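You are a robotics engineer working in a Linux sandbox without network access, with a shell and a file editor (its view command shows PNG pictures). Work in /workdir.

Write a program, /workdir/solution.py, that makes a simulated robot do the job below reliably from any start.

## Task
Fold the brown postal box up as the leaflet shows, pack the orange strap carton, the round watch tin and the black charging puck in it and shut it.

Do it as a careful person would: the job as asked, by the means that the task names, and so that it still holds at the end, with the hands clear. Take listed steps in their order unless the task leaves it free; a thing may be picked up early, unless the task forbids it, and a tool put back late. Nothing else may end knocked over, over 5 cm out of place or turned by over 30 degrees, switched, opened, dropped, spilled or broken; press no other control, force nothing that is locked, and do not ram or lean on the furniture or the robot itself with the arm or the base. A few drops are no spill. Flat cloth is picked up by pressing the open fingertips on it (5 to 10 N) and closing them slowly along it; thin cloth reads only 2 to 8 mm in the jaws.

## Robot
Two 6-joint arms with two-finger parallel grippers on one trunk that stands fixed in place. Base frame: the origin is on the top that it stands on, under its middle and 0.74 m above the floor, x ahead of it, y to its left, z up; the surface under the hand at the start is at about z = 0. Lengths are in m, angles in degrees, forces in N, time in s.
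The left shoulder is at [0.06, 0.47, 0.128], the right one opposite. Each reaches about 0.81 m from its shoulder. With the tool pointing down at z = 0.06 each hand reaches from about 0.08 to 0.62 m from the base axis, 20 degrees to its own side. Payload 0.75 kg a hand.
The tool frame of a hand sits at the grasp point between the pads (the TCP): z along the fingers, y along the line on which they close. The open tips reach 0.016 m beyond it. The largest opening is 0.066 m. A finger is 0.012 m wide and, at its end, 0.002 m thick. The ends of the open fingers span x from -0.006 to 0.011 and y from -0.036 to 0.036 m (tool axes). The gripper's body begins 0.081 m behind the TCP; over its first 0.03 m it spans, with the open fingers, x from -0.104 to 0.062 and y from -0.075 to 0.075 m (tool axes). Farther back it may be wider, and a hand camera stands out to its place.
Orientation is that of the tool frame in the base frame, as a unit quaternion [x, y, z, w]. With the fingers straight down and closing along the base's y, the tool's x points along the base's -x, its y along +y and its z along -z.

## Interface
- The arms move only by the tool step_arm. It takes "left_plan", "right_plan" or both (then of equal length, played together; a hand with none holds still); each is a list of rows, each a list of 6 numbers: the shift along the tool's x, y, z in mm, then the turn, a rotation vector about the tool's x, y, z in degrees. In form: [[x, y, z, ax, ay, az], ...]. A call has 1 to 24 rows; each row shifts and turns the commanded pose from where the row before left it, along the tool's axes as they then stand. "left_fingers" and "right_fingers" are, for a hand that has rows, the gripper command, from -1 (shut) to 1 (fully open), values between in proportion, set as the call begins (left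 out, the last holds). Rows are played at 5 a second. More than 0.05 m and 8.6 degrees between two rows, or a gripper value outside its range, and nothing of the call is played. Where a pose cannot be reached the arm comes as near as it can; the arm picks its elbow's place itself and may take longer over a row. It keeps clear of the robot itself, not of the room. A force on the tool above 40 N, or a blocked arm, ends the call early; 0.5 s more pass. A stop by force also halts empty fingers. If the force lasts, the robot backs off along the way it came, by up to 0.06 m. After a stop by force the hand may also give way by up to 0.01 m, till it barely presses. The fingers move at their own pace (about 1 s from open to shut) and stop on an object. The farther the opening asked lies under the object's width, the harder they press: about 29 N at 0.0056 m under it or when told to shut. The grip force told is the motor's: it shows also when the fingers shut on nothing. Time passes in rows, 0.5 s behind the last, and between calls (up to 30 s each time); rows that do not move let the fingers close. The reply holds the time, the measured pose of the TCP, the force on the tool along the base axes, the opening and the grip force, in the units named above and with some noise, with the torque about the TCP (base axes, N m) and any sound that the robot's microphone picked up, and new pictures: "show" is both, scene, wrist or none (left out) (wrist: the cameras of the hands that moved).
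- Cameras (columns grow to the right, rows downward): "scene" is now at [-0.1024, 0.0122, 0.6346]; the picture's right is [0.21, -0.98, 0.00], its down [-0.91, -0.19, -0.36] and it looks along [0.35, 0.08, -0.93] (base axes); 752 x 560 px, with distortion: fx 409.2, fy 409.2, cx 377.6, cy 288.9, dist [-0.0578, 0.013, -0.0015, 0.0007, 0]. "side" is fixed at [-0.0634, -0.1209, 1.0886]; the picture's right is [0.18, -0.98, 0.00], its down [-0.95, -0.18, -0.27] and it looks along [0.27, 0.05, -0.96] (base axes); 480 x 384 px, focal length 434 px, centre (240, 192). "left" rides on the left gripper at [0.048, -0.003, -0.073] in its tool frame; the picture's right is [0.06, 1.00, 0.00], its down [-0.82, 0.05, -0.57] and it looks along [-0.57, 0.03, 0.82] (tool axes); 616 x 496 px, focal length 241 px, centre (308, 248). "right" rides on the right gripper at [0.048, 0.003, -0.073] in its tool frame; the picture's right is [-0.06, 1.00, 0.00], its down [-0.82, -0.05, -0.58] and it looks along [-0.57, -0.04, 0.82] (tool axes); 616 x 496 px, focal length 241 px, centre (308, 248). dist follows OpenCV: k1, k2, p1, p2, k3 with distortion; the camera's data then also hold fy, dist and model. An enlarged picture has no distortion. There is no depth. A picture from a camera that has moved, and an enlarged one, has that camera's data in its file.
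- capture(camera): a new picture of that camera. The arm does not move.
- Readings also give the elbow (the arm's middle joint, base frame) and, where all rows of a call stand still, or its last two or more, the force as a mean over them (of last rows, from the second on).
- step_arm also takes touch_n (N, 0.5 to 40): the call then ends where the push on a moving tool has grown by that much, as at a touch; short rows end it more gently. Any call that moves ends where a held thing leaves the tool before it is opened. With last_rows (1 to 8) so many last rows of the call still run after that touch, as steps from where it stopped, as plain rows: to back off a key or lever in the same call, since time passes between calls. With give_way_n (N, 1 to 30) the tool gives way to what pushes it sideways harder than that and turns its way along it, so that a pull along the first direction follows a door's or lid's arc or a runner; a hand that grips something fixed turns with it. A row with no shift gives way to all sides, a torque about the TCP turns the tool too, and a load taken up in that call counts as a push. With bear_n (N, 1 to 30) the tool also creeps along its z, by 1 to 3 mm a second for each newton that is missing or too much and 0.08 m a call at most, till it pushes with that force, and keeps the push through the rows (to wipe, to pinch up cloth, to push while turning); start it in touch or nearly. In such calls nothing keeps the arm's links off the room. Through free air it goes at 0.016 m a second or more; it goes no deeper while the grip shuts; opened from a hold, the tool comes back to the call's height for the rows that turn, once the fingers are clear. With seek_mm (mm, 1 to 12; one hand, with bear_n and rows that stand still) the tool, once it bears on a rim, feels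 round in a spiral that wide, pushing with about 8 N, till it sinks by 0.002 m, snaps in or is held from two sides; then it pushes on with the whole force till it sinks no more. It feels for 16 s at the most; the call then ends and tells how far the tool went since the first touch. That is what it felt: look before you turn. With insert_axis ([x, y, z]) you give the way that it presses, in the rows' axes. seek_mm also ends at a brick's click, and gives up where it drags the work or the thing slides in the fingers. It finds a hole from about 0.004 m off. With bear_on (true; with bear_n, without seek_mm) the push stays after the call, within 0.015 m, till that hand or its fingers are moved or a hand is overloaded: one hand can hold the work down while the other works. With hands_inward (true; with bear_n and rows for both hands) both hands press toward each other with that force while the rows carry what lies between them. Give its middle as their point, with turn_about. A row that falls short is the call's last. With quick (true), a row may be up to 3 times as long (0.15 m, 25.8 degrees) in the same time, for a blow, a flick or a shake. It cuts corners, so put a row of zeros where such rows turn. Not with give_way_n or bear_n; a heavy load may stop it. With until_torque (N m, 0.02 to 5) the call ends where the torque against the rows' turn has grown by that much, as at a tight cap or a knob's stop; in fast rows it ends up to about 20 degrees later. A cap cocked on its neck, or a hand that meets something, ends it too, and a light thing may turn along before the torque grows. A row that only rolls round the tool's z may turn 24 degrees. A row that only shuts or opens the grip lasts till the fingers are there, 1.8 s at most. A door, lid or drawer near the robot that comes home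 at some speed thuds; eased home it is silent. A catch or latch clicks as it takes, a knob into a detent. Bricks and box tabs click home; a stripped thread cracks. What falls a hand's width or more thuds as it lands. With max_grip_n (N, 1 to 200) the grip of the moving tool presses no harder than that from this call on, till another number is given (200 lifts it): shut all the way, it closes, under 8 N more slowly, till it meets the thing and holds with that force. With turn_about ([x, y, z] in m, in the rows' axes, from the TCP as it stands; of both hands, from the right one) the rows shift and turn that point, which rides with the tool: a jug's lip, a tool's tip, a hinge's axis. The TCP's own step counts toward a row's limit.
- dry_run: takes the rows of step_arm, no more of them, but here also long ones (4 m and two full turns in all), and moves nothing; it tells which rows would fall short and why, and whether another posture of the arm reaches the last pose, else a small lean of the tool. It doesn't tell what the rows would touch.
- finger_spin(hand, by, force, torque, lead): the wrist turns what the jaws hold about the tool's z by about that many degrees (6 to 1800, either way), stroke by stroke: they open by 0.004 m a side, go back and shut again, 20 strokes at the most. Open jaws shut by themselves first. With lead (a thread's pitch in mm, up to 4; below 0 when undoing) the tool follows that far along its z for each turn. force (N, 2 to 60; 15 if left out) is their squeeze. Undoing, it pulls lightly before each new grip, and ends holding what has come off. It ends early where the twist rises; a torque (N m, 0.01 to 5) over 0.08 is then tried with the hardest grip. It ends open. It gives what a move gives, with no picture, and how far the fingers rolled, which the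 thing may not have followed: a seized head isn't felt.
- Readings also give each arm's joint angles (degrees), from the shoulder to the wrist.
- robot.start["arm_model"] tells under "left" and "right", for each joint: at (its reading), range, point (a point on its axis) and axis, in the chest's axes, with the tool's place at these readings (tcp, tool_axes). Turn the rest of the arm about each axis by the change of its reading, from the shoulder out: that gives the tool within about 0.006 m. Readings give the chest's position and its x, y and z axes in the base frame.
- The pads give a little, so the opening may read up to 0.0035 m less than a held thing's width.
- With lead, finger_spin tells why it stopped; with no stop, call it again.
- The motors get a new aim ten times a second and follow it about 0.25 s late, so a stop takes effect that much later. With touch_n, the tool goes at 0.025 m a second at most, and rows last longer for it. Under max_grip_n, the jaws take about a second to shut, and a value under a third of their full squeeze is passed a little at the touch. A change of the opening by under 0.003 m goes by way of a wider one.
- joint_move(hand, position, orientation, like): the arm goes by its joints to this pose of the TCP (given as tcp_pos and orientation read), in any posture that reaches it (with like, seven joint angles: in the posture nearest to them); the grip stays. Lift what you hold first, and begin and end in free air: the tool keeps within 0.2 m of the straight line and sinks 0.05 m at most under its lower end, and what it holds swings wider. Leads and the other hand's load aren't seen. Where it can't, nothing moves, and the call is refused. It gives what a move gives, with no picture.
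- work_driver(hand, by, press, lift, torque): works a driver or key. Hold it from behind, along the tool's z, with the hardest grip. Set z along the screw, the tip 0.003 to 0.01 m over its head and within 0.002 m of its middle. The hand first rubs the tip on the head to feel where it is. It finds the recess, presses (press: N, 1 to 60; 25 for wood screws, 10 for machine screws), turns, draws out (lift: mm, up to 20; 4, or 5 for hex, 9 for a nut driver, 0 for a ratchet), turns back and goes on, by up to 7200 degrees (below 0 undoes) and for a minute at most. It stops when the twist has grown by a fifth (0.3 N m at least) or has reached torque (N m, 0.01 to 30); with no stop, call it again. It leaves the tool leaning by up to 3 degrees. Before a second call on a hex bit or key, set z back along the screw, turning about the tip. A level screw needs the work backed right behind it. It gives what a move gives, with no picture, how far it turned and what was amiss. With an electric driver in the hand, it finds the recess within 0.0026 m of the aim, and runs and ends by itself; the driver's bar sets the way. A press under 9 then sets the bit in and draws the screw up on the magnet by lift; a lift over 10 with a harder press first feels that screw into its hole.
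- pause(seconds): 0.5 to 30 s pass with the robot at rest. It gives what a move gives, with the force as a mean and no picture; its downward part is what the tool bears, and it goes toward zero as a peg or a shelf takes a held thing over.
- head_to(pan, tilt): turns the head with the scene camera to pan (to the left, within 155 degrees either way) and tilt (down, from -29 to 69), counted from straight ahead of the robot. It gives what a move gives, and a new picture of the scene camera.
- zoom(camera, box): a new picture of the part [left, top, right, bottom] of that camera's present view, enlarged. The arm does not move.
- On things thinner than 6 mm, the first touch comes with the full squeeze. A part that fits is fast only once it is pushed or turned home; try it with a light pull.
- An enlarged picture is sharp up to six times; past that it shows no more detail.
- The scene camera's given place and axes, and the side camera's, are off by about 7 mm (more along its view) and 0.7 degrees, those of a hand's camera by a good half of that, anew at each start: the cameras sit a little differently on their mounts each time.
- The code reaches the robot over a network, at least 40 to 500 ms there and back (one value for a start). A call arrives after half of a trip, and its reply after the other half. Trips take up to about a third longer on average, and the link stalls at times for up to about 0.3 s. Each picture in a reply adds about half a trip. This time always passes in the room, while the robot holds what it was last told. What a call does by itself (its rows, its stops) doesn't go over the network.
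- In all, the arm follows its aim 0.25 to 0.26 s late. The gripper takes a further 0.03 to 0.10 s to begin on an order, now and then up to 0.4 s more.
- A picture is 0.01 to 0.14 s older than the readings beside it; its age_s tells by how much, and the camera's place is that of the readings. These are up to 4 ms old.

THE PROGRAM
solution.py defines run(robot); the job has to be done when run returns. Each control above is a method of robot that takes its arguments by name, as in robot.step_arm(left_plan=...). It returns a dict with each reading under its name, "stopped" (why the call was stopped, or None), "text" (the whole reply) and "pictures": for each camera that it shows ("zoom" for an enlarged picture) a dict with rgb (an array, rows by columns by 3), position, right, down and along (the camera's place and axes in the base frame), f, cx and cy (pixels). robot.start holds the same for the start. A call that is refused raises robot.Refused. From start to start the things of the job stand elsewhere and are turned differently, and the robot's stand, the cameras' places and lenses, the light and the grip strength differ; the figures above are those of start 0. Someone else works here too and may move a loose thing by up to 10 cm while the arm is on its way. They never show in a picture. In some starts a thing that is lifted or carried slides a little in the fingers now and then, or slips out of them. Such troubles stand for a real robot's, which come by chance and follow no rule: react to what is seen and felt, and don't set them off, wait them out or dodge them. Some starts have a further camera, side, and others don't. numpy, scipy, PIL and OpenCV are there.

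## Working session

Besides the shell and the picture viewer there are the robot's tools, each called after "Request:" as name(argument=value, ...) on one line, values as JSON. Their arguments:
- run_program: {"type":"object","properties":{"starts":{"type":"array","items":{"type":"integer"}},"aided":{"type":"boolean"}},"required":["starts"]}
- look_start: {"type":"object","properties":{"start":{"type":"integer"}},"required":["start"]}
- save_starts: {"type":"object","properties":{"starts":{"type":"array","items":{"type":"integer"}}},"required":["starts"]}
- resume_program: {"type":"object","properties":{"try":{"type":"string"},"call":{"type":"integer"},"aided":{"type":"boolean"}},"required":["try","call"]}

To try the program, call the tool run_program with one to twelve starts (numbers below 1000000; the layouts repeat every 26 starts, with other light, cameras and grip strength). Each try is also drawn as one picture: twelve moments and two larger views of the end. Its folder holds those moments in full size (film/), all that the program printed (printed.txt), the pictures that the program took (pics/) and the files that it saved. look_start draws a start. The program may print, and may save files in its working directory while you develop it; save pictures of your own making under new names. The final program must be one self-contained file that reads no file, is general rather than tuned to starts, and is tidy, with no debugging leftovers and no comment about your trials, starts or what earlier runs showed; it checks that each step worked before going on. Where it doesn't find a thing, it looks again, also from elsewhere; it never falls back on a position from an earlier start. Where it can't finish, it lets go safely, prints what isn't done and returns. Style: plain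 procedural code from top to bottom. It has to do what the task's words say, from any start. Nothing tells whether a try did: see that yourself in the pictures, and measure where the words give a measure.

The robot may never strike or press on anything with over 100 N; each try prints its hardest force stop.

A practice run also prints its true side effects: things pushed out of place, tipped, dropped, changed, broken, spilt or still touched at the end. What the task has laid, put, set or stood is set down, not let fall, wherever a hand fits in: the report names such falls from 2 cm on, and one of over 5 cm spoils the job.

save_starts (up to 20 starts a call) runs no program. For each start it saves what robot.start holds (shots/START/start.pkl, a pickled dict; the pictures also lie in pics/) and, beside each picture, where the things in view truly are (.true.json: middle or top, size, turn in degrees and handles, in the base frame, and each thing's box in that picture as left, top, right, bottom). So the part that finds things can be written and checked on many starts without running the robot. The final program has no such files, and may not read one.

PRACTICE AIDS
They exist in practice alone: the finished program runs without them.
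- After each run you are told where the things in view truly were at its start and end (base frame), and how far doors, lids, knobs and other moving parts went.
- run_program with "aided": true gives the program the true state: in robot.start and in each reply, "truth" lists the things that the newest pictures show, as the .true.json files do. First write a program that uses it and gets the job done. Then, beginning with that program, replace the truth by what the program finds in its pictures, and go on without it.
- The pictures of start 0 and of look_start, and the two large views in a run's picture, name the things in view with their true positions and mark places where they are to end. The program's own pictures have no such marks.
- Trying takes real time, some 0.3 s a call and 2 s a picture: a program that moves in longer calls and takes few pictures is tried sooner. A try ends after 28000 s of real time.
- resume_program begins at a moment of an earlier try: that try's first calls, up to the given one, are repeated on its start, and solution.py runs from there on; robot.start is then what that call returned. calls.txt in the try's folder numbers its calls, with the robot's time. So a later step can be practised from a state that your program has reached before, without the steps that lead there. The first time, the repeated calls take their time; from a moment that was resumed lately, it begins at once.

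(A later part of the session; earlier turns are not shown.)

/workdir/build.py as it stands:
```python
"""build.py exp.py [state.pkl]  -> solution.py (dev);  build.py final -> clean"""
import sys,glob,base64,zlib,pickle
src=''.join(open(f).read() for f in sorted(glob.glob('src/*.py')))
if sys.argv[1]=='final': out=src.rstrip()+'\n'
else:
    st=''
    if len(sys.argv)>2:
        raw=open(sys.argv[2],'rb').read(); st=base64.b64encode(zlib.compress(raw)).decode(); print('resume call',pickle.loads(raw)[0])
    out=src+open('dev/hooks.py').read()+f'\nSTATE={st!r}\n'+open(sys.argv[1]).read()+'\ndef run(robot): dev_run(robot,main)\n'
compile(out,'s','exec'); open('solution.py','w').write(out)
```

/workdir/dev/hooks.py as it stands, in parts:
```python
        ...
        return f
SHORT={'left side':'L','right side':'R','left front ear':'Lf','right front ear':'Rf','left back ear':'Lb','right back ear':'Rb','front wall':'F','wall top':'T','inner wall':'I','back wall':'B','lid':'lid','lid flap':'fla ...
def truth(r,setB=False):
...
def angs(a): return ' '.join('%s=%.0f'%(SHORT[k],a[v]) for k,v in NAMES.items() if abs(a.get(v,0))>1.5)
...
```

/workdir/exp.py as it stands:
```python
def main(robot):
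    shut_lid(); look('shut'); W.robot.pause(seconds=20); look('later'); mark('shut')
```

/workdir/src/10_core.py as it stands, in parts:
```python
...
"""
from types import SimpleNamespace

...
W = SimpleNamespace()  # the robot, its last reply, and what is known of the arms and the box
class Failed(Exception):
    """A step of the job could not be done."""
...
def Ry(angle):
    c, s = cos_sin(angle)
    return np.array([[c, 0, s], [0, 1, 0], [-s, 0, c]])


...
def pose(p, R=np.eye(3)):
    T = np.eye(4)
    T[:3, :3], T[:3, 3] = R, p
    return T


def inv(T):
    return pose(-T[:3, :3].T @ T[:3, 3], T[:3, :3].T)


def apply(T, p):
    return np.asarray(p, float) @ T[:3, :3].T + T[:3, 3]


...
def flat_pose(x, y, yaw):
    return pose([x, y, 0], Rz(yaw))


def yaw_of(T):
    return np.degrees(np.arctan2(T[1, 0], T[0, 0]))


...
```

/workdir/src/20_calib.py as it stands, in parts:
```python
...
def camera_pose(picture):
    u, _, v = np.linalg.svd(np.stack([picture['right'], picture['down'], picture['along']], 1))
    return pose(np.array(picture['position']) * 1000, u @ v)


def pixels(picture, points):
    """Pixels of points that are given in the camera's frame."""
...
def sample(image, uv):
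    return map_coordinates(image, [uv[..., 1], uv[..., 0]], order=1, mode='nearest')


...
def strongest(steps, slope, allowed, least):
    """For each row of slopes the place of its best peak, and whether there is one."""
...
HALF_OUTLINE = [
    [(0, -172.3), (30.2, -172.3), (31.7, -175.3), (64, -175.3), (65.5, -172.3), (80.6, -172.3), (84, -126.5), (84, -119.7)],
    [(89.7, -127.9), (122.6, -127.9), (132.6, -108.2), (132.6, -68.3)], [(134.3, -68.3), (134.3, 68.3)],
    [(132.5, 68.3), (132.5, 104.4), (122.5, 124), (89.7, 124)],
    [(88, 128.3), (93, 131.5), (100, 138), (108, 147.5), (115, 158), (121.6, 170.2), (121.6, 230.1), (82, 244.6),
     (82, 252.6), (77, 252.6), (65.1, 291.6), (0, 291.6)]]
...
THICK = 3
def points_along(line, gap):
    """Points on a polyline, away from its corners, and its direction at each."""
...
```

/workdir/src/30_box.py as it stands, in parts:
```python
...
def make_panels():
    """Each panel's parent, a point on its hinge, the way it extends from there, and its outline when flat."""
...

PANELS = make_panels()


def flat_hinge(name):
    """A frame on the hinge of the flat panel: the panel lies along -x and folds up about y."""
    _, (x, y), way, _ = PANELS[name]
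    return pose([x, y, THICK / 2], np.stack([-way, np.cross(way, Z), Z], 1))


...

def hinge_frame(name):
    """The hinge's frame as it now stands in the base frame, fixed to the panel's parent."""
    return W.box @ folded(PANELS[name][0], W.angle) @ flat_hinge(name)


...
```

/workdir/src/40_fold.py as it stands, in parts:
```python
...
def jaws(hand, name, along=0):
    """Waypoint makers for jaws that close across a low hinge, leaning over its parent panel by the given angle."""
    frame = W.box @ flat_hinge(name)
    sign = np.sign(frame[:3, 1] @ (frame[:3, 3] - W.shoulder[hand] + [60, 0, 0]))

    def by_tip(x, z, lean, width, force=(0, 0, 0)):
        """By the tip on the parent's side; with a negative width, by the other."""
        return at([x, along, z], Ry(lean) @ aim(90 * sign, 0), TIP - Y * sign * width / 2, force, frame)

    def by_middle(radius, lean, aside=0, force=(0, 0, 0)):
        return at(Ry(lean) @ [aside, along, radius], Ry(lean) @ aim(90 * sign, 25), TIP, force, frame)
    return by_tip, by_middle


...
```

View /workdir/v/b.jpg

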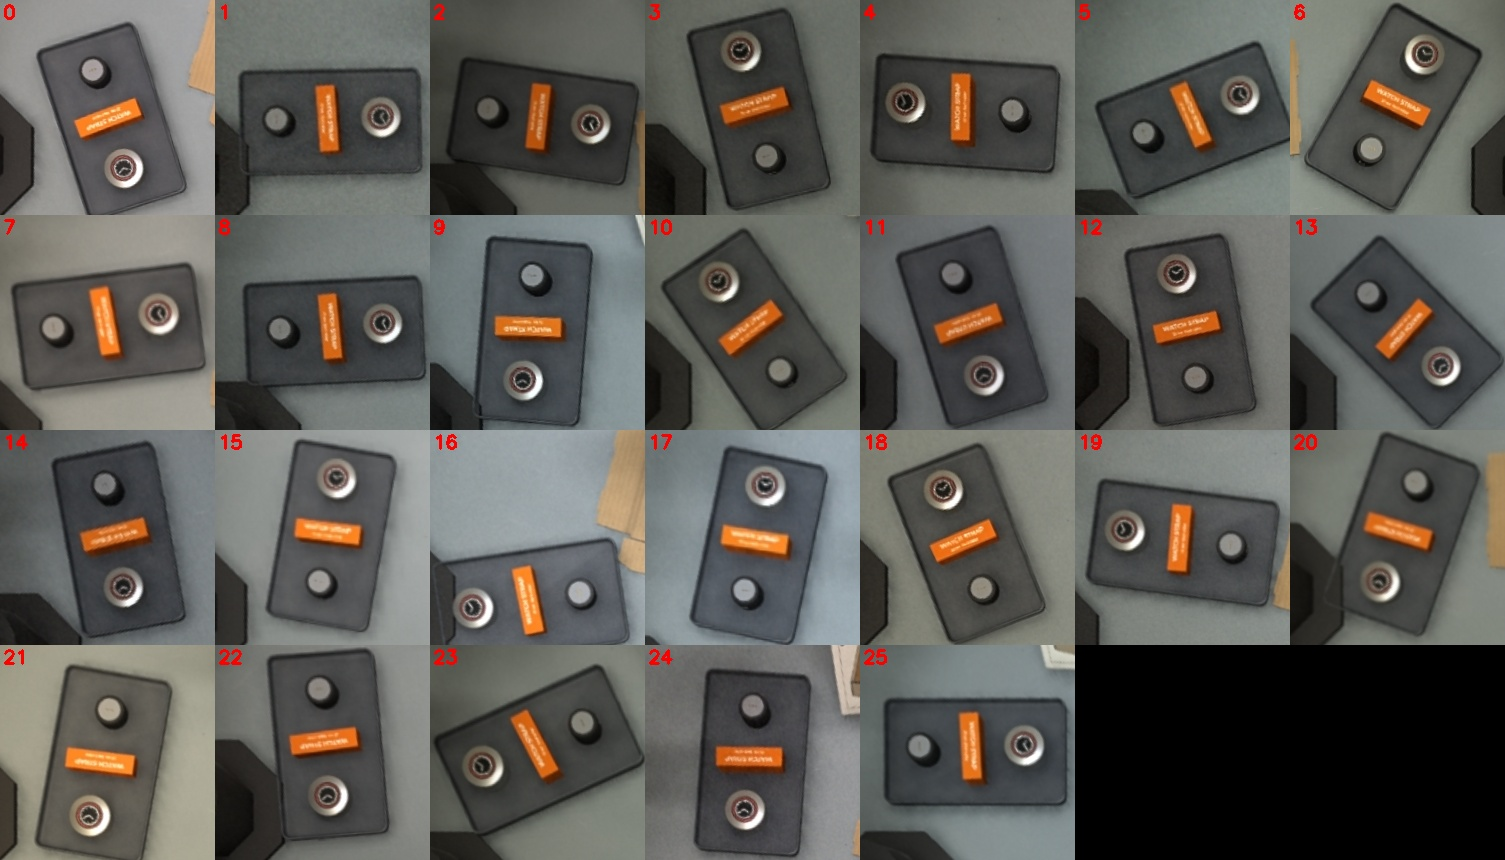

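```bash
cd /workdir; python3 - <<'EOF'
s=open('src/30_box.py').read()
a=s.index("def flat_hinge"); b=s.index("def hinge_frame")
s=s[:a]+'''# a frame on each hinge of the flat box: the panel lies along -x and folds up about y
HINGES = {name: pose([*point, THICK / 2], np.stack([-way, np.cross(way, Z), Z], 1))
          for name, (parent, point, way, _) in PANELS.items() if parent}
TABS = [[(s * x, y) for x, y in HALF_OUTLINE[0][1:5]] for s in (-1, 1)]
SLABS = [(name, np.array([[x, y, z] for z in (0, THICK) for x, y in outline]))
         for name, outline in [(name, panel[3]) for name, panel in PANELS.items()] + [('inner', tab) for tab in TABS]]


@lru_cache(maxsize=999)
def hinge_turn(name, angle):
    return HINGES[name] @ pose([0, 0, 0], Ry(angle)) @ inv(HINGES[name])


def folded(name, angles):
    """What takes a panel's points from their flat places to their folded ones, in the box frame."""
    return np.eye(4) if name == 'floor' else folded(PANELS[name][0], angles) @ hinge_turn(name, angles[name])


'''+s[b:]
s=s.replace("flat_hinge(name)","HINGES[name]").replace("PANELS = make_panels()\n\n\n","PANELS = make_panels()\n")
s+='''

# ---------------------------------------------------------------- following the box with the head camera

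def zoom_on(points, margin):
    """An enlarged picture of these points from the head camera, with the camera's calibrated pose."""
    uv, (height, width) = pixels(W.scene, apply(inv(W.head), points)), W.scene['rgb'].shape[:2]
    box = np.clip(np.r_[uv.min(0) - margin, uv.max(0) + margin], 0, [width, height] * 2)
    picture = W.robot.zoom(camera='scene', box=[int(v) for v in box])['pictures']['zoom']
    return picture, W.head @ inv(camera_pose(W.scene)) @ camera_pose(picture)


def card_maps(picture):
    """How much warmer than the table each pixel is; and a vote from -1 for the table to 1 for card, lit or not."""
    rgb = cv2.GaussianBlur(picture['rgb'].astype(np.float32), (0, 0), .8)
    ratio = np.log((rgb[..., 0] + 6) / (rgb[..., 2] + 6))
    table = np.percentile(ratio[rgb.mean(2) > .6 * np.median(rgb)], 15)
    card = np.median(ratio[ratio > min(table + .3, ratio.max() - .01)])
    return rgb[..., 0] - np.exp(table) * rgb[..., 2], np.clip((ratio - table) / (card - table) * 3 - 1.5, -1, 1)


def silhouette(picture, T, angles):
    """The pixels that the box covers, when T is its pose in the camera's frame."""
    mask = np.zeros(picture['rgb'].shape[:2], np.uint8)
    for name, corners in SLABS:
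        uv = pixels(picture, apply(T @ folded(name, angles), corners))
        cv2.fillConvexPoly(mask, cv2.convexHull(np.round(uv * 16).astype(np.int32)), 1, shift=4)
    return mask


def slab_edges():
    """For each slab, points on the rims of both its faces, and the rim's direction at each."""
    edges = []
    for name, corners in SLABS:
        rims = [points_along(np.vstack([face, face[:1]]), 3) for face in np.split(corners, 2)]
        points, along = (np.vstack([rim[i].reshape(-1, 3) for rim in rims]) for i in (0, 1))
        edges.append((name, np.stack([points, points + along])))
    return edges


EDGES = slab_edges()


def rim_pixels(picture, T, angles):
    return pixels(picture, np.hstack([apply(T @ folded(name, angles), points) for name, points in EDGES]))


def fit_outline(picture, camera, maps, box, angles, free, reaches):
    """The box's pose and free angles that lay its silhouette on the card's edges; and the share that agrees."""
    warmth, vote = maps
    for reach in reaches:
        T = inv(camera) @ box
        mask, (uv, ahead) = silhouette(picture, T, angles), rim_pixels(picture, T, angles)
        normal = (ahead - uv)[:, ::-1] * [1, -1] / (np.linalg.norm(ahead - uv, axis=1)[:, None] + 1e-9)
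        inside = [sample(mask.astype(float), uv + normal * step) for step in (-1.6, 1.6)]
        normal *= np.sign(inside[0] - inside[1])[:, None]
        rim = (abs(inside[0] - inside[1]) > .8) & (uv.min(1) > reach + 5) & (mask.shape[::-1] - uv > reach + 5).all(1)
        if rim.sum() < 60:
            return box, angles, 0
        steps = np.arange(-reach - 5, reach + 5.1, .5)
        lines = uv[rim, None] + normal[rim, None] * steps[:, None]
        warm, card = sample(warmth, lines), sample(vote, lines)
        step_down = (card[:, 4:-16] > 0) & (card[:, 17:-3] < 0)
        slope = (warm[:, 8:-12] - warm[:, 12:-8]) / np.maximum(warm[:, 4:-16], 8)
        place, found = strongest(steps[10:-10], slope, step_down, .15)
        used = np.flatnonzero(rim)[found]
        hits = uv[used] + normal[used] * place[found, None]

        def state(x):
            return box @ flat_pose(*x[:3]), angles | {name: angles[name] + change for name, change in zip(free, x[3:])}

        def misfit(x):
            moved, bent = state(x)
            across = ((rim_pixels(picture, inv(camera) @ moved, bent)[0, used] - hits) * normal[used]).sum(1)
            return np.r_[across, .1 * x]
        fit = least_squares(misfit, np.zeros(3 + len(free)), loss='cauchy', f_scale=max(.5, reach / 5))
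        box, angles = state(fit.x)
    return box, angles, (abs(fit.fun[:len(used)]) < 1.5).sum() / rim.sum()


def track(picture, camera, box, angles, ranges):
    """Search for the box's pose and for the angles within their ranges, first by overlap and then by edges."""
    maps = card_maps(picture)

    def overlap(box, angles):
        return maps[1][silhouette(picture, inv(camera) @ box, angles) > 0].sum()

    def slide(box, steps):
        for step in steps:
            for _ in range(10):
                moves = [box @ flat_pose(*move) for move in step * np.vstack([np.zeros(3), np.eye(3), -np.eye(3)]) * [1, 1, .4]]
                best = np.argmax([overlap(moved, angles) for moved in moves])
                box = moves[best]
                if best == 0:
                    break
        return box
    box, _, _ = fit_outline(picture, camera, maps, slide(box, (16, 8, 4, 2)), angles, [], (8, 4))
    if ranges:
        grid = product(*[np.linspace(*limits, 30 // len(ranges)) for limits in ranges.values()])
        angles = max((angles | dict(zip(ranges, values)) for values in grid), key=lambda bent: overlap(box, bent))
    return fit_outline(picture, camera, maps, slide(box, (4, 2)), angles, list(ranges), (8, 5, 3))


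def look(ranges=None):
    """Bring the box's pose up to date, and the angles that are named with the range in which they may lie."""
    for margin in (35, 60, 150, 60, 35):
        corners = np.vstack([apply(W.box @ folded(name, W.angle), corners) for name, corners in SLABS])
        box, angles, share = track(*zoom_on(corners, margin), W.box, W.angle, ranges or {})
        moved = np.linalg.norm(box[:3, 3] - W.box[:3, 3])
        if share > .5:
            W.box, W.angle = box, angles
            if moved < 25:
                return
    raise Failed('the box does not look as it should')
'''
open('src/30_box.py','w').write(s)
s=open('src/10_core.py').read()
s=s.replace("from types import SimpleNamespace","from functools import lru_cache\nfrom itertools import product\nfrom types import SimpleNamespace")
open('src/10_core.py','w').write(s)
EOF
sed -i 's/flat_hinge(name)/HINGES[name]/g' src/40_fold.py dev/hooks.py; grep -n flat_hinge src/* dev/*.py; cat dev/load.py; python3 - <<'EOF'
exec(open('/workdir/dev/load.py').read())
import glob
for f in sorted(glob.glob('runs/0[34]*/shots.pkl')):
    S=pickle.load(open(f,'rb')); print(f[5:8],[(s['tag'],angs(s['tang'])) for s in S if 'tbox' in s and f[5:8] in ('031','033','040','041','042')], sum('tbox' in s for s in S))
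p=S[-1]['p']; print({k:v for k,v in p.items() if k!='rgb'})
EOF
```

```text
import glob,sys,pickle
for f in sorted(glob.glob('/workdir/src/*.py')): exec(compile(open(f).read(),f,'exec'))
exec(open('/workdir/dev/hooks.py').read())
W.shoulder={'left':np.array([60,470,128.]),'right':np.array([60,-470,128.])}
030 [] 4
031 [('start', ''), ('', ''), ('', ''), ('pry', 'L=26'), ('crease', 'L=81'), ('', 'L=80'), ('pry', 'L=80 R=27'), ('crease', 'L=80 R=80')] 8
032 [] 2
033 [('ears', 'L=80 R=80'), ('pry', 'L=80 R=80 I=21'), ('pry', 'L=80 R=80 I=37'), ('rolled', 'L=81 R=81 Lf=85')] 4
034 [] 4
035 [] 0
036 [] 1
037 [] 1
038 [] 1
039 [] 1
040 [('up', 'L=80 R=80 I=38'), ('curled', 'L=80 R=80 Lf=85'), ('rolled', 'L=76 R=77 Lf=82 I=53')] 3
041 [('curled', 'L=80 R=80 Lf=86'), ('rolled', 'L=81 R=80 Lf=84')] 2
042 [('rolled', 'L=89 R=89 T=77')] 1
043 [] 2
044 [] 6
045 [] 0
046 [] 0
047 [] 1
048 [] 0
049 [] 2
{'position': array([-0.1,  0. ,  0.6]), 'right': array([ 0., -1.,  0.]), 'down': array([-0.9, -0. , -0.4]), 'along': array([ 0.4,  0. , -0.9]), 'f': 578.7, 'cx': 342.5, 'cy': 282.8, 'age_s': 0.066}
```

```bash
cd /workdir; cat > dev/t_track.py <<'EOF'
exec(open('/workdir/dev/load.py').read())
import glob
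FTI={'front':(0,92),'top':(0,100),'inner':(0,120)}
cases=[('031',0,{}),('031',1,{}),('031',3,{('side',-1):(0,70)}),('031',4,{('side',-1):(20,100)}),('031',5,{}),('031',6,{('side',1):(0,70)}),('031',7,{('side',1):(20,100)}),
('033',0,{}),('033',1,{'inner':(0,70)}),('033',2,{'inner':(0,70)}),('033',3,FTI),('040',0,FTI),('040',1,FTI),('040',2,FTI),('041',0,FTI),('042',0,FTI),('043',0,FTI),('043',1,{}),
('044',0,{}),('044',2,{'flap':(0,70)}),('044',3,{'flap':(0,70)}),('044',4,{'back':(10,70),'lid':(-5,25),'flap':(-15,40)}),('044',5,{'back':(10,70),'lid':(-5,25),'flap':(30,90)}),('049',0,{'back':(80,92),'lid':(60,98)})]
out=[]
for run,i,rg in cases:
    S=[s for s in pickle.load(open(f'runs/{run}_start0/shots.pkl','rb')) if 'tbox' in s]; s=S[i]
    ang={k:0. for k in HINGES}|s['ang']|{k:v for k,v in s['tang'].items() if k not in rg}
    if run>='033': ang|={('front ear',k):86 for k in (-1,1)}
    if run=='049': ang|={('wing',k):88 for k in (-1,1)}
    for k in rg: ang[k]=s['ang'].get(k,0)
    t=time.time(); box,a,share=track(s['p'],s['cam'],s['box'],ang,rg); D=inv(s['tbox'])@box
    print(run,s['tag'],'t%.1f share %.2f'%(time.time()-t,share),'err %.1f %.1f %.2f'%(*D[:2,3],yaw_of(D)),{k:(round(a[k]),s['tang'].get(k)) for k in rg})
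    im=s['p']['rgb'][:,:,::-1].copy(); m=silhouette(s['p'],inv(s['cam'])@box,a); c,_=cv2.findContours(m,cv2.RETR_LIST,cv2.CHAIN_APPROX_NONE); cv2.drawContours(im,c,-1,(255,0,0),1)
    y,x=np.argwhere(m).mean(0).astype(int); im=im[max(0,y-150):y+150,max(0,x-210):x+210]; im=cv2.resize(im,(390,280)); cv2.putText(im,run+s['tag'],(5,20),0,.6,(0,0,255),2); out.append(im)
out=[out[i] for i in (2,5,6,9,10,11,12,13,15,21,22,23)]
cv2.imwrite('v/a.jpg',np.vstack([np.hstack(out[i:i+4]) for i in range(0,len(out),4)]))
EOF
python3 dev/t_track.py
```

```text
031 start t0.1 share 0.80 err 0.7 -0.2 0.05 {}
031  t0.1 share 0.70 err 0.3 0.5 -0.48 {}
031 pry t0.1 share 0.75 err -0.1 -0.2 0.15 {('side', -1): (27, 25.9)}
031 crease t0.1 share 0.73 err 0.4 0.4 0.20 {('side', -1): (82, 80.8)}
031  t0.1 share 0.84 err 0.3 -0.4 -0.21 {}
031 pry t0.1 share 0.81 err 0.7 0.5 -0.08 {('side', 1): (29, 26.6)}
031 crease t0.1 share 0.84 err 0.5 -0.1 0.11 {('side', 1): (85, 80.4)}
033 ears t0.1 share 0.85 err -0.2 -0.2 -0.20 {}
033 pry t0.1 share 0.84 err 0.5 0.2 0.34 {'inner': (22, 21.3)}
033 pry t0.1 share 0.82 err 0.2 -0.1 0.08 {'inner': (41, 37.4)}
033 rolled t0.6 share 0.80 err -0.1 -0.2 0.40 {'front': (38, None), 'top': (55, None), 'inner': (19, None)}
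040 up t0.6 share 0.79 err 0.1 -0.2 0.10 {'front': (46, None), 'top': (-1, None), 'inner': (37, 37.6)}
040 curled t0.6 share 0.67 err 0.6 -0.1 0.35 {'front': (33, None), 'top': (0, None), 'inner': (31, None)}
040 rolled t0.6 share 0.64 err 0.4 -1.9 0.53 {'front': (53, None), 'top': (-9, None), 'inner': (61, 53.4)}
041 curled t0.6 share 0.81 err 0.8 -0.3 0.02 {'front': (16, None), 'top': (52, None), 'inner': (119, None)}
042 rolled t0.6 share 0.78 err 0.8 0.7 -0.28 {'front': (89, None), 'top': (0, 77.3), 'inner': (87, None)}
043 seated t0.6 share 0.79 err 0.9 0.6 -0.28 {'front': (89, None), 'top': (11, 88.5), 'inner': (120, None)}
043 ears t0.1 share 0.65 err 0.4 0.4 -0.31 {}
044  t0.1 share 0.85 err 0.2 1.0 0.48 {}
044 pry flap t0.1 share 0.82 err 0.4 0.9 0.53 {'flap': (1, 3.0)}
044 pry flap t0.1 share 0.81 err 0.2 1.3 0.52 {'flap': (37, 33.8)}
044 back t0.6 share 0.81 err 0.5 1.5 -0.31 {'back': (40, 37.5), 'lid': (1, 4.2), 'flap': (11, 8.7)}
044 wings t0.6 share 0.86 err 0.1 0.7 0.34 {'back': (26, 27.2), 'lid': (5, 4.3), 'flap': (70, 68.4)}
049 shut t0.2 share 0.70 err 0.1 1.2 -0.28 {'back': (88, 87.5), 'lid': (75, None)}
```

View /workdir/v/a.jpg

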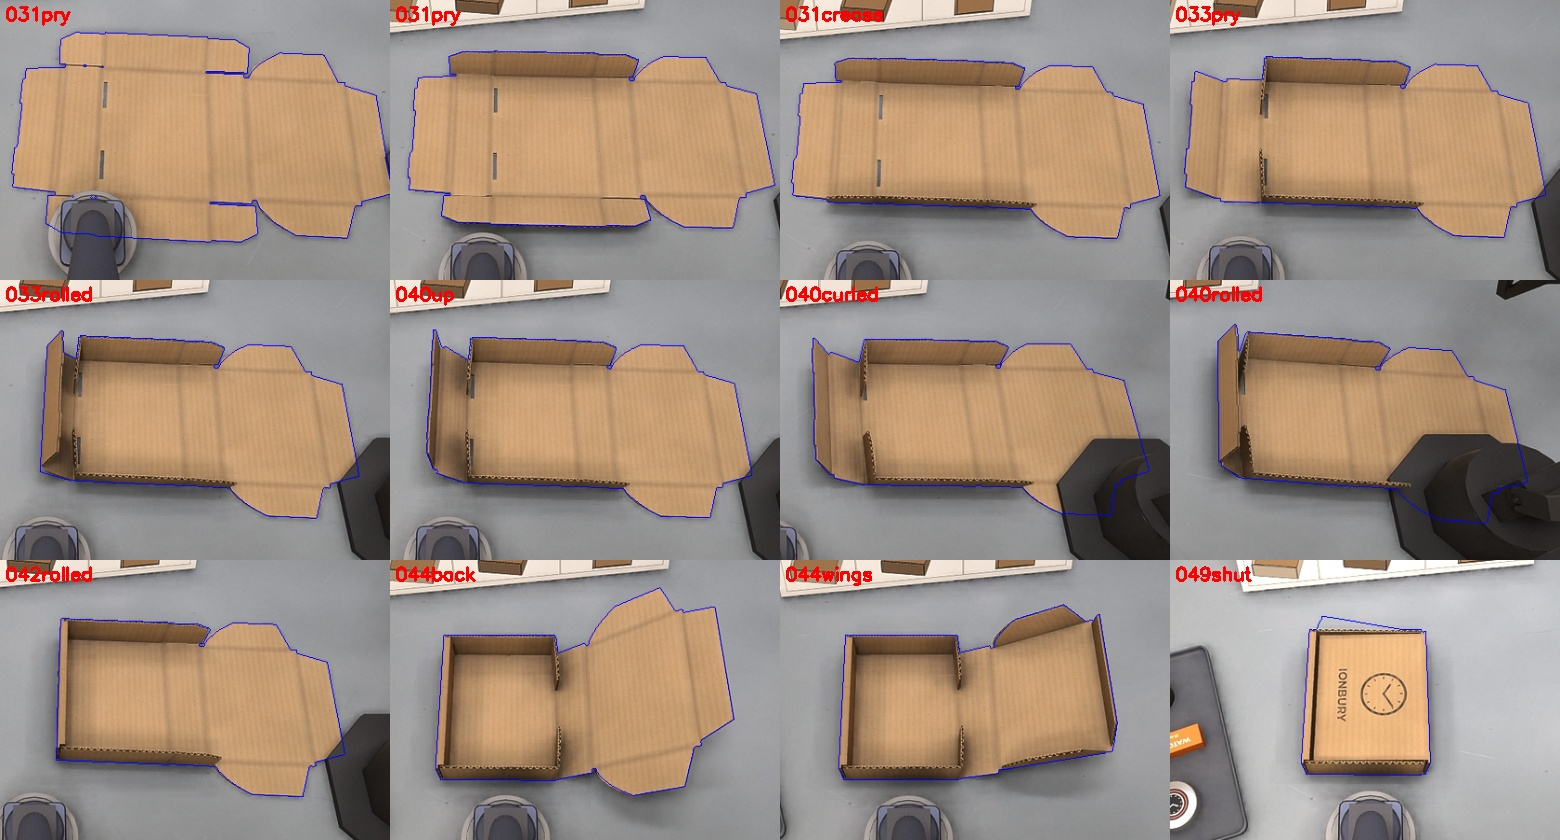

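```bash
cd /workdir; ls; wc -l src/*.py dev/*.py build.py exp.py; cat src/10_core.py
```

```text
build.py
dev
exp.py
pics
runs
shots
solution.py
src
start0
v
  301 src/10_core.py
  225 src/20_calib.py
  169 src/30_box.py
  322 src/40_fold.py
   44 src/60_shut.py
   42 dev/base.py
   66 dev/dry.py
    6 dev/forces.py
   23 dev/geom.py
  108 dev/hooks.py
   27 dev/kin0.py
   43 dev/lib0.py
    4 dev/load.py
   22 dev/montage.py
   70 dev/move0.py
    9 dev/t.py
   26 dev/t1.py
   12 dev/t2.py
   13 dev/t3.py
   11 dev/t4.py
   15 dev/t_cal.py
   19 dev/t_track.py
   53 dev/vis0.py
   10 build.py
    2 exp.py
 1642 total
"""Fold a postal box with two arms, pack three goods in it and shut it.

Lengths are in mm and angles in degrees. The box frame has its origin under the middle of the
floor panel, X across the box, Y from the double front wall to the lid's hinge, and Z up.
"""
from functools import lru_cache
from itertools import product
from types import SimpleNamespace

import cv2
import numpy as np
from scipy.ndimage import gaussian_filter, map_coordinates
from scipy.optimize import least_squares
from scipy.spatial.transform import Rotation

HANDS = ('left', 'right')
X, Y, Z = np.eye(3)
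W = SimpleNamespace()  # the robot, its last reply, and what is known of the arms and the box


class Failed(Exception):
    """A step of the job could not be done."""


class Stopped(Failed):
    """The robot ended a move early."""


# ---------------------------------------------------------------- geometry

def unit(v):
    return np.asarray(v, float) / np.linalg.norm(v)


def cos_sin(angle):
    return np.cos(np.radians(angle)), np.sin(np.radians(angle))


def Rx(angle):
    c, s = cos_sin(angle)
    return np.array([[1, 0, 0], [0, c, -s], [0, s, c]])


def Ry(angle):
    c, s = cos_sin(angle)
    return np.array([[c, 0, s], [0, 1, 0], [-s, 0, c]])


def Rz(angle):
    c, s = cos_sin(angle)
    return np.array([[c, -s, 0], [s, c, 0], [0, 0, 1]])


def rotvec(R):
    return np.degrees(Rotation.from_matrix(R).as_rotvec())


def turn(vector):
    return cv2.Rodrigues(np.radians(np.asarray(vector, float)))[0]


def pose(p, R=np.eye(3)):
    T = np.eye(4)
    T[:3, :3], T[:3, 3] = R, p
    return T


def inv(T):
    return pose(-T[:3, :3].T @ T[:3, 3], T[:3, :3].T)


def apply(T, p):
    return np.asarray(p, float) @ T[:3, :3].T + T[:3, 3]


def twist(x):
    return pose(x[:3], turn(x[3:6]))


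def flat_pose(x, y, yaw):
    return pose([x, y, 0], Rz(yaw))


def yaw_of(T):
    return np.degrees(np.arctan2(T[1, 0], T[0, 0]))


def wrap(angle):
    return (angle + 180) % 360 - 180


# ---------------------------------------------------------------- the arms' model

UPPER_ARM, ELBOW_OFFSET, FOREARM, HAND = 300, 59.55, 300, 199.7
STIFFNESS = np.array([100, 260, 222, 40, 90, 20.])   # N m per radian
SAG = np.array([0, .16, .17, .5, .4, 0])             # degrees per N m of weight
FRICTION = np.array([.28, .1, .44, .18, .14, .3])    # degrees that a moving joint trails by
LOAD_FRICTION = np.array([0, .095, 0, 0, 0, 0])      # more of that per N m of weight
TIP = np.array([3.5, 0, 16])                         # middle of the fingers' ends, tool frame
CORNER = np.array([8.7, 0, 16])                      # their corner on the camera's side
OPEN = 66


def chain(hand, q):
    """The tool's pose, and a point on each joint's axis and its direction."""
    shoulder = W.shoulder[hand]
    R1 = Rz(q[0])
    R2 = R1 @ Ry(q[1])
    R3 = R2 @ Ry(q[2])
    R4 = R3 @ Rz(q[3])
    R5 = R4 @ Ry(q[4])
    R6 = R5 @ Rz(q[5])
    elbow = shoulder + R2 @ [ELBOW_OFFSET, 0, UPPER_ARM]
    wrist = elbow + R3[:, 2] * FOREARM
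    points = np.array([shoulder, shoulder, elbow, wrist, wrist, wrist])
    axes = np.array([R1[:, 2], R1[:, 1], R1[:, 1], R3[:, 2], R4[:, 1], R5[:, 2]])
    return pose(wrist + R6[:, 2] * HAND, R6), points, axes


def forward(hand, q):
    return chain(hand, q)[0]


def inverse(hand, T, near):
    """The joint angles for a pose of the tool, in the posture nearest to the given angles."""
    w = T[:3, 3] - T[:3, 2] * HAND - W.shoulder[hand]
    upper, bend = np.hypot(UPPER_ARM, ELBOW_OFFSET), np.arctan2(ELBOW_OFFSET, UPPER_ARM)
    elbow = np.arccos(np.clip((w @ w - upper ** 2 - FOREARM ** 2) / (2 * upper * FOREARM), -1, 1))
    lift = np.arctan2(np.hypot(*w[:2]), w[2]) - np.arctan2(FOREARM * np.sin(elbow), upper + FOREARM * np.cos(elbow))
    arm = np.degrees([np.arctan2(w[1], w[0]), lift - bend, elbow + bend])
    M = (Rz(arm[0]) @ Ry(arm[1] + arm[2])).T @ T[:3, :3]
    options = [np.r_[arm, np.degrees([np.arctan2(s * M[1, 2], s * M[0, 2]), s * np.arccos(np.clip(M[2, 2], -1, 1)),
                                      np.arctan2(s * M[2, 1], -s * M[2, 0])])] for s in (1, -1)]
    return min(options, key=lambda q: abs(q - near).sum())


def weight_torques(T, points, axes):
    masses = [(1, points[1] + .7 * (points[2] - points[1]), .79), (2, points[2] + .35 * (points[3] - points[2]), .32),
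              (3, points[2] + .84 * (points[3] - points[2]), .41), (4, apply(T, [0, 0, -153]), .12),
              (5, apply(T, [-12, 0, -95]), .6)]
    torques = np.zeros(6)
    for joint, centre, mass in masses:
        torques[:joint + 1] -= np.cross(axes[:joint + 1], centre - points[:joint + 1])[:, 2] * 9.81 * mass / 1000
    return torques


def read_pose(reply, hand):
    return pose(np.array(reply[hand + '_tcp_pos']) * 1000, Rotation.from_quat(reply[hand + '_orientation']).as_matrix())


def read_joints(reply, hand):
    a, s = reply[hand + '_joint angles'], -1 if hand == 'left' else 1
    return inverse(hand, read_pose(reply, hand), np.array([s * a[0], a[1], a[3], s * a[4], a[5], s * a[6]]))


def true_pose(hand):
    """Where the tool is in the base frame, with the calibrated joint offsets."""
    return forward(hand, read_joints(W.reply, hand) + W.arm[hand].offset)


def opening(hand):
    return W.reply[hand + '_width'] * 1000


# ---------------------------------------------------------------- moving

def aim(azimuth, tilt, roll=0):
    """Fingers down, then tilted toward the azimuth; with no roll the hand's camera hangs underneath."""
    return Rz(azimuth) @ Ry(180 - tilt) @ Rz(roll)


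def at(p, R, point=TIP, force=(0, 0, 0), frame=None):
    """A waypoint: the tool's point at p, pushing with the force; all in the box frame or the given one."""
    frame = W.box if frame is None else frame
    point = np.array(point, float)
    return SimpleNamespace(T=frame @ pose(np.array(p, float) - R @ point, R), point=point,
                           force=frame[:3, :3] @ np.array(force, float))


def shifted(hand, shift):
    """The hand's present waypoint, shifted along the base's axes and without its push."""
    goal = W.arm[hand].goal
    return SimpleNamespace(T=pose(goal.T[:3, 3] + shift, goal.T[:3, :3]), point=goal.point, force=np.zeros(3))


def between(a, b, t):
    R = a.T[:3, :3] @ turn(t * rotvec(a.T[:3, :3].T @ b.T[:3, :3]))
    p = apply(a.T, b.point) * (1 - t) + apply(b.T, b.point) * t
    return SimpleNamespace(T=pose(p - R @ b.point, R), point=b.point, force=a.force * (1 - t) + b.force * t)


def next_row(hand, goal):
    """The row that takes the tool to the goal: the command leads by the joints' sag, friction and spring."""
    arm = W.arm[hand]
    q = inverse(hand, goal.T, arm.q + arm.offset) - arm.offset
    arm.way = np.clip(arm.way + (q - arm.q) / .1, -1, 1)
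    arm.q, arm.goal = q, goal
    T, points, axes = chain(hand, q)
    weight = weight_torques(T, points, axes)
    push = np.cross(axes, apply(T, goal.point) - points) @ goal.force / 1000
    free = np.clip(1 + goal.force[2] / 15, 0, 1)
    lead = free * (arm.bias + (FRICTION + LOAD_FRICTION * abs(weight)) * arm.way) - SAG * weight + np.degrees(push / STIFFNESS)
    command = forward(hand, q + lead)
    change = inv(arm.command) @ command
    arm.command = command
    row = np.r_[change[:3, 3], rotvec(change[:3, :3])]
    parts = int(max(np.linalg.norm(row[:3]) / 48, np.linalg.norm(row[3:]) / 8.4)) + 1
    return row, parts


def split_row(row, parts):
    step = turn(row[3:] / parts)
    return [[float(v) for v in np.r_[np.linalg.matrix_power(step.T, k) @ row[:3], row[3:]] / parts] for k in range(parts)]


def go(paths, speed=20, spin=6, grip=None, wait=0, **options):
    """Take each hand through its waypoints, all together, at most speed mm and spin degrees a row."""
    rows = {hand: [] for hand in paths}
    for i in range(max(map(len, paths.values()))):
        legs = {hand: (W.arm[hand].goal, path[min(i, len(path) - 1)]) for hand, path in paths.items()}
        count = int(np.ceil(max(max(np.linalg.norm(apply(a.T, b.point) - apply(b.T, b.point)) / speed,
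                                    np.linalg.norm(rotvec(a.T[:3, :3].T @ b.T[:3, :3])) / spin,
                                    np.linalg.norm(a.force - b.force) / 3, 1) for a, b in legs.values())))
        ease = [count - .3] if i == max(map(len, paths.values())) - 1 and speed > 8 else []
        for k in [*range(1, count), *ease, count]:
            steps = {hand: next_row(hand, between(a, b, k / count)) for hand, (a, b) in legs.items()}
            parts = max(parts for _, parts in steps.values())
            for hand, (row, _) in steps.items():
                rows[hand] += split_row(row, parts)
    play({hand: plan + [[0.] * 6] * wait for hand, plan in rows.items()}, grip, **options)


def play(rows, grip=None, **options):
    fingers = {hand + '_fingers': float(2 * width / OPEN - 1) for hand, width in (grip or {}).items()}
    for i in range(0, max(map(len, rows.values())), 24):
        W.reply = W.robot.step_arm(**{hand + '_plan': plan[i:i + 24] for hand, plan in rows.items()}, **fingers, **options)
        if W.reply['stopped']:
            for hand in rows:
                take_up(hand, read_pose(W.reply, hand))
            raise Stopped('the arm was ' + W.reply['stopped'])


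def set_grip(hand, width):
    rows = 1 + int(abs(width - opening(hand)) / 15)
    play({hand: [[0.] * 6] * rows}, {hand: width})


def miss(hand):
    """How far the tool's point is from its waypoint, along the box's axes."""
    goal = W.arm[hand].goal
    return W.box[:3, :3].T @ (apply(true_pose(hand), goal.point) - apply(goal.T, goal.point))


def settle(*hands, within=1.):
    """In free air: nudge the joints until the tools are at their waypoints."""
    for _ in range(4):
        off = [hand for hand in hands if np.linalg.norm(miss(hand)) > within]
        if not off:
            return
        for hand in off:
            arm = W.arm[hand]
            short = arm.q - read_joints(W.reply, hand)
            way = np.where(abs(short) > .04, np.sign(short), arm.way)
            arm.bias = np.clip(arm.bias + short * np.where(way * arm.way > .99, .8, .3), -.6, .6)
            arm.way = way
        go({hand: [W.arm[hand].goal] for hand in off}, wait=1)


def take_up(hand, command):
    """Begin anew from a known command."""
    arm = W.arm[hand]
    arm.command, arm.q, arm.way = command, read_joints(W.reply, hand), np.zeros(6)
    arm.goal = SimpleNamespace(T=true_pose(hand), point=TIP, force=np.zeros(3))


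def resync(hand):
    """In free air: go to the waypoint by the joints, after which the commanded pose is known exactly."""
    arm = W.arm[hand]
    arm.command = forward(hand, arm.q)
    W.reply = W.robot.joint_move(hand=hand, position=(arm.command[:3, 3] / 1000).tolist(),
                                 orientation=Rotation.from_matrix(arm.command[:3, :3]).as_quat().tolist())
    arm.bias, arm.way = np.zeros(6), np.zeros(6)


def home(hand):
    side = 1 if hand == 'left' else -1
    return at([230, 400 * side, 230], aim(-45 * side, 0), frame=np.eye(4))


def wake(robot):
    """Read the arms' data, and take both hands up and out of the head camera's way."""
    W.robot, W.reply, W.arm, W.shoulder = robot, robot.start, {}, {}
    for hand in HANDS:
        W.shoulder[hand] = (np.array(robot.start['arm_model'][hand]['point'][1]) + robot.start['chest position']) * 1000
        W.arm[hand] = SimpleNamespace(offset=np.zeros(6), bias=np.zeros(6), mount=None)
        take_up(hand, read_pose(robot.start, hand))
    back = {hand: min(0, 230 - W.arm[hand].goal.T[0, 3]) for hand in HANDS}
    go({hand: [shifted(hand, [back[hand], 0, 20]), home(hand)] for hand in HANDS}, speed=30)
    for hand in HANDS:
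        resync(hand)
```

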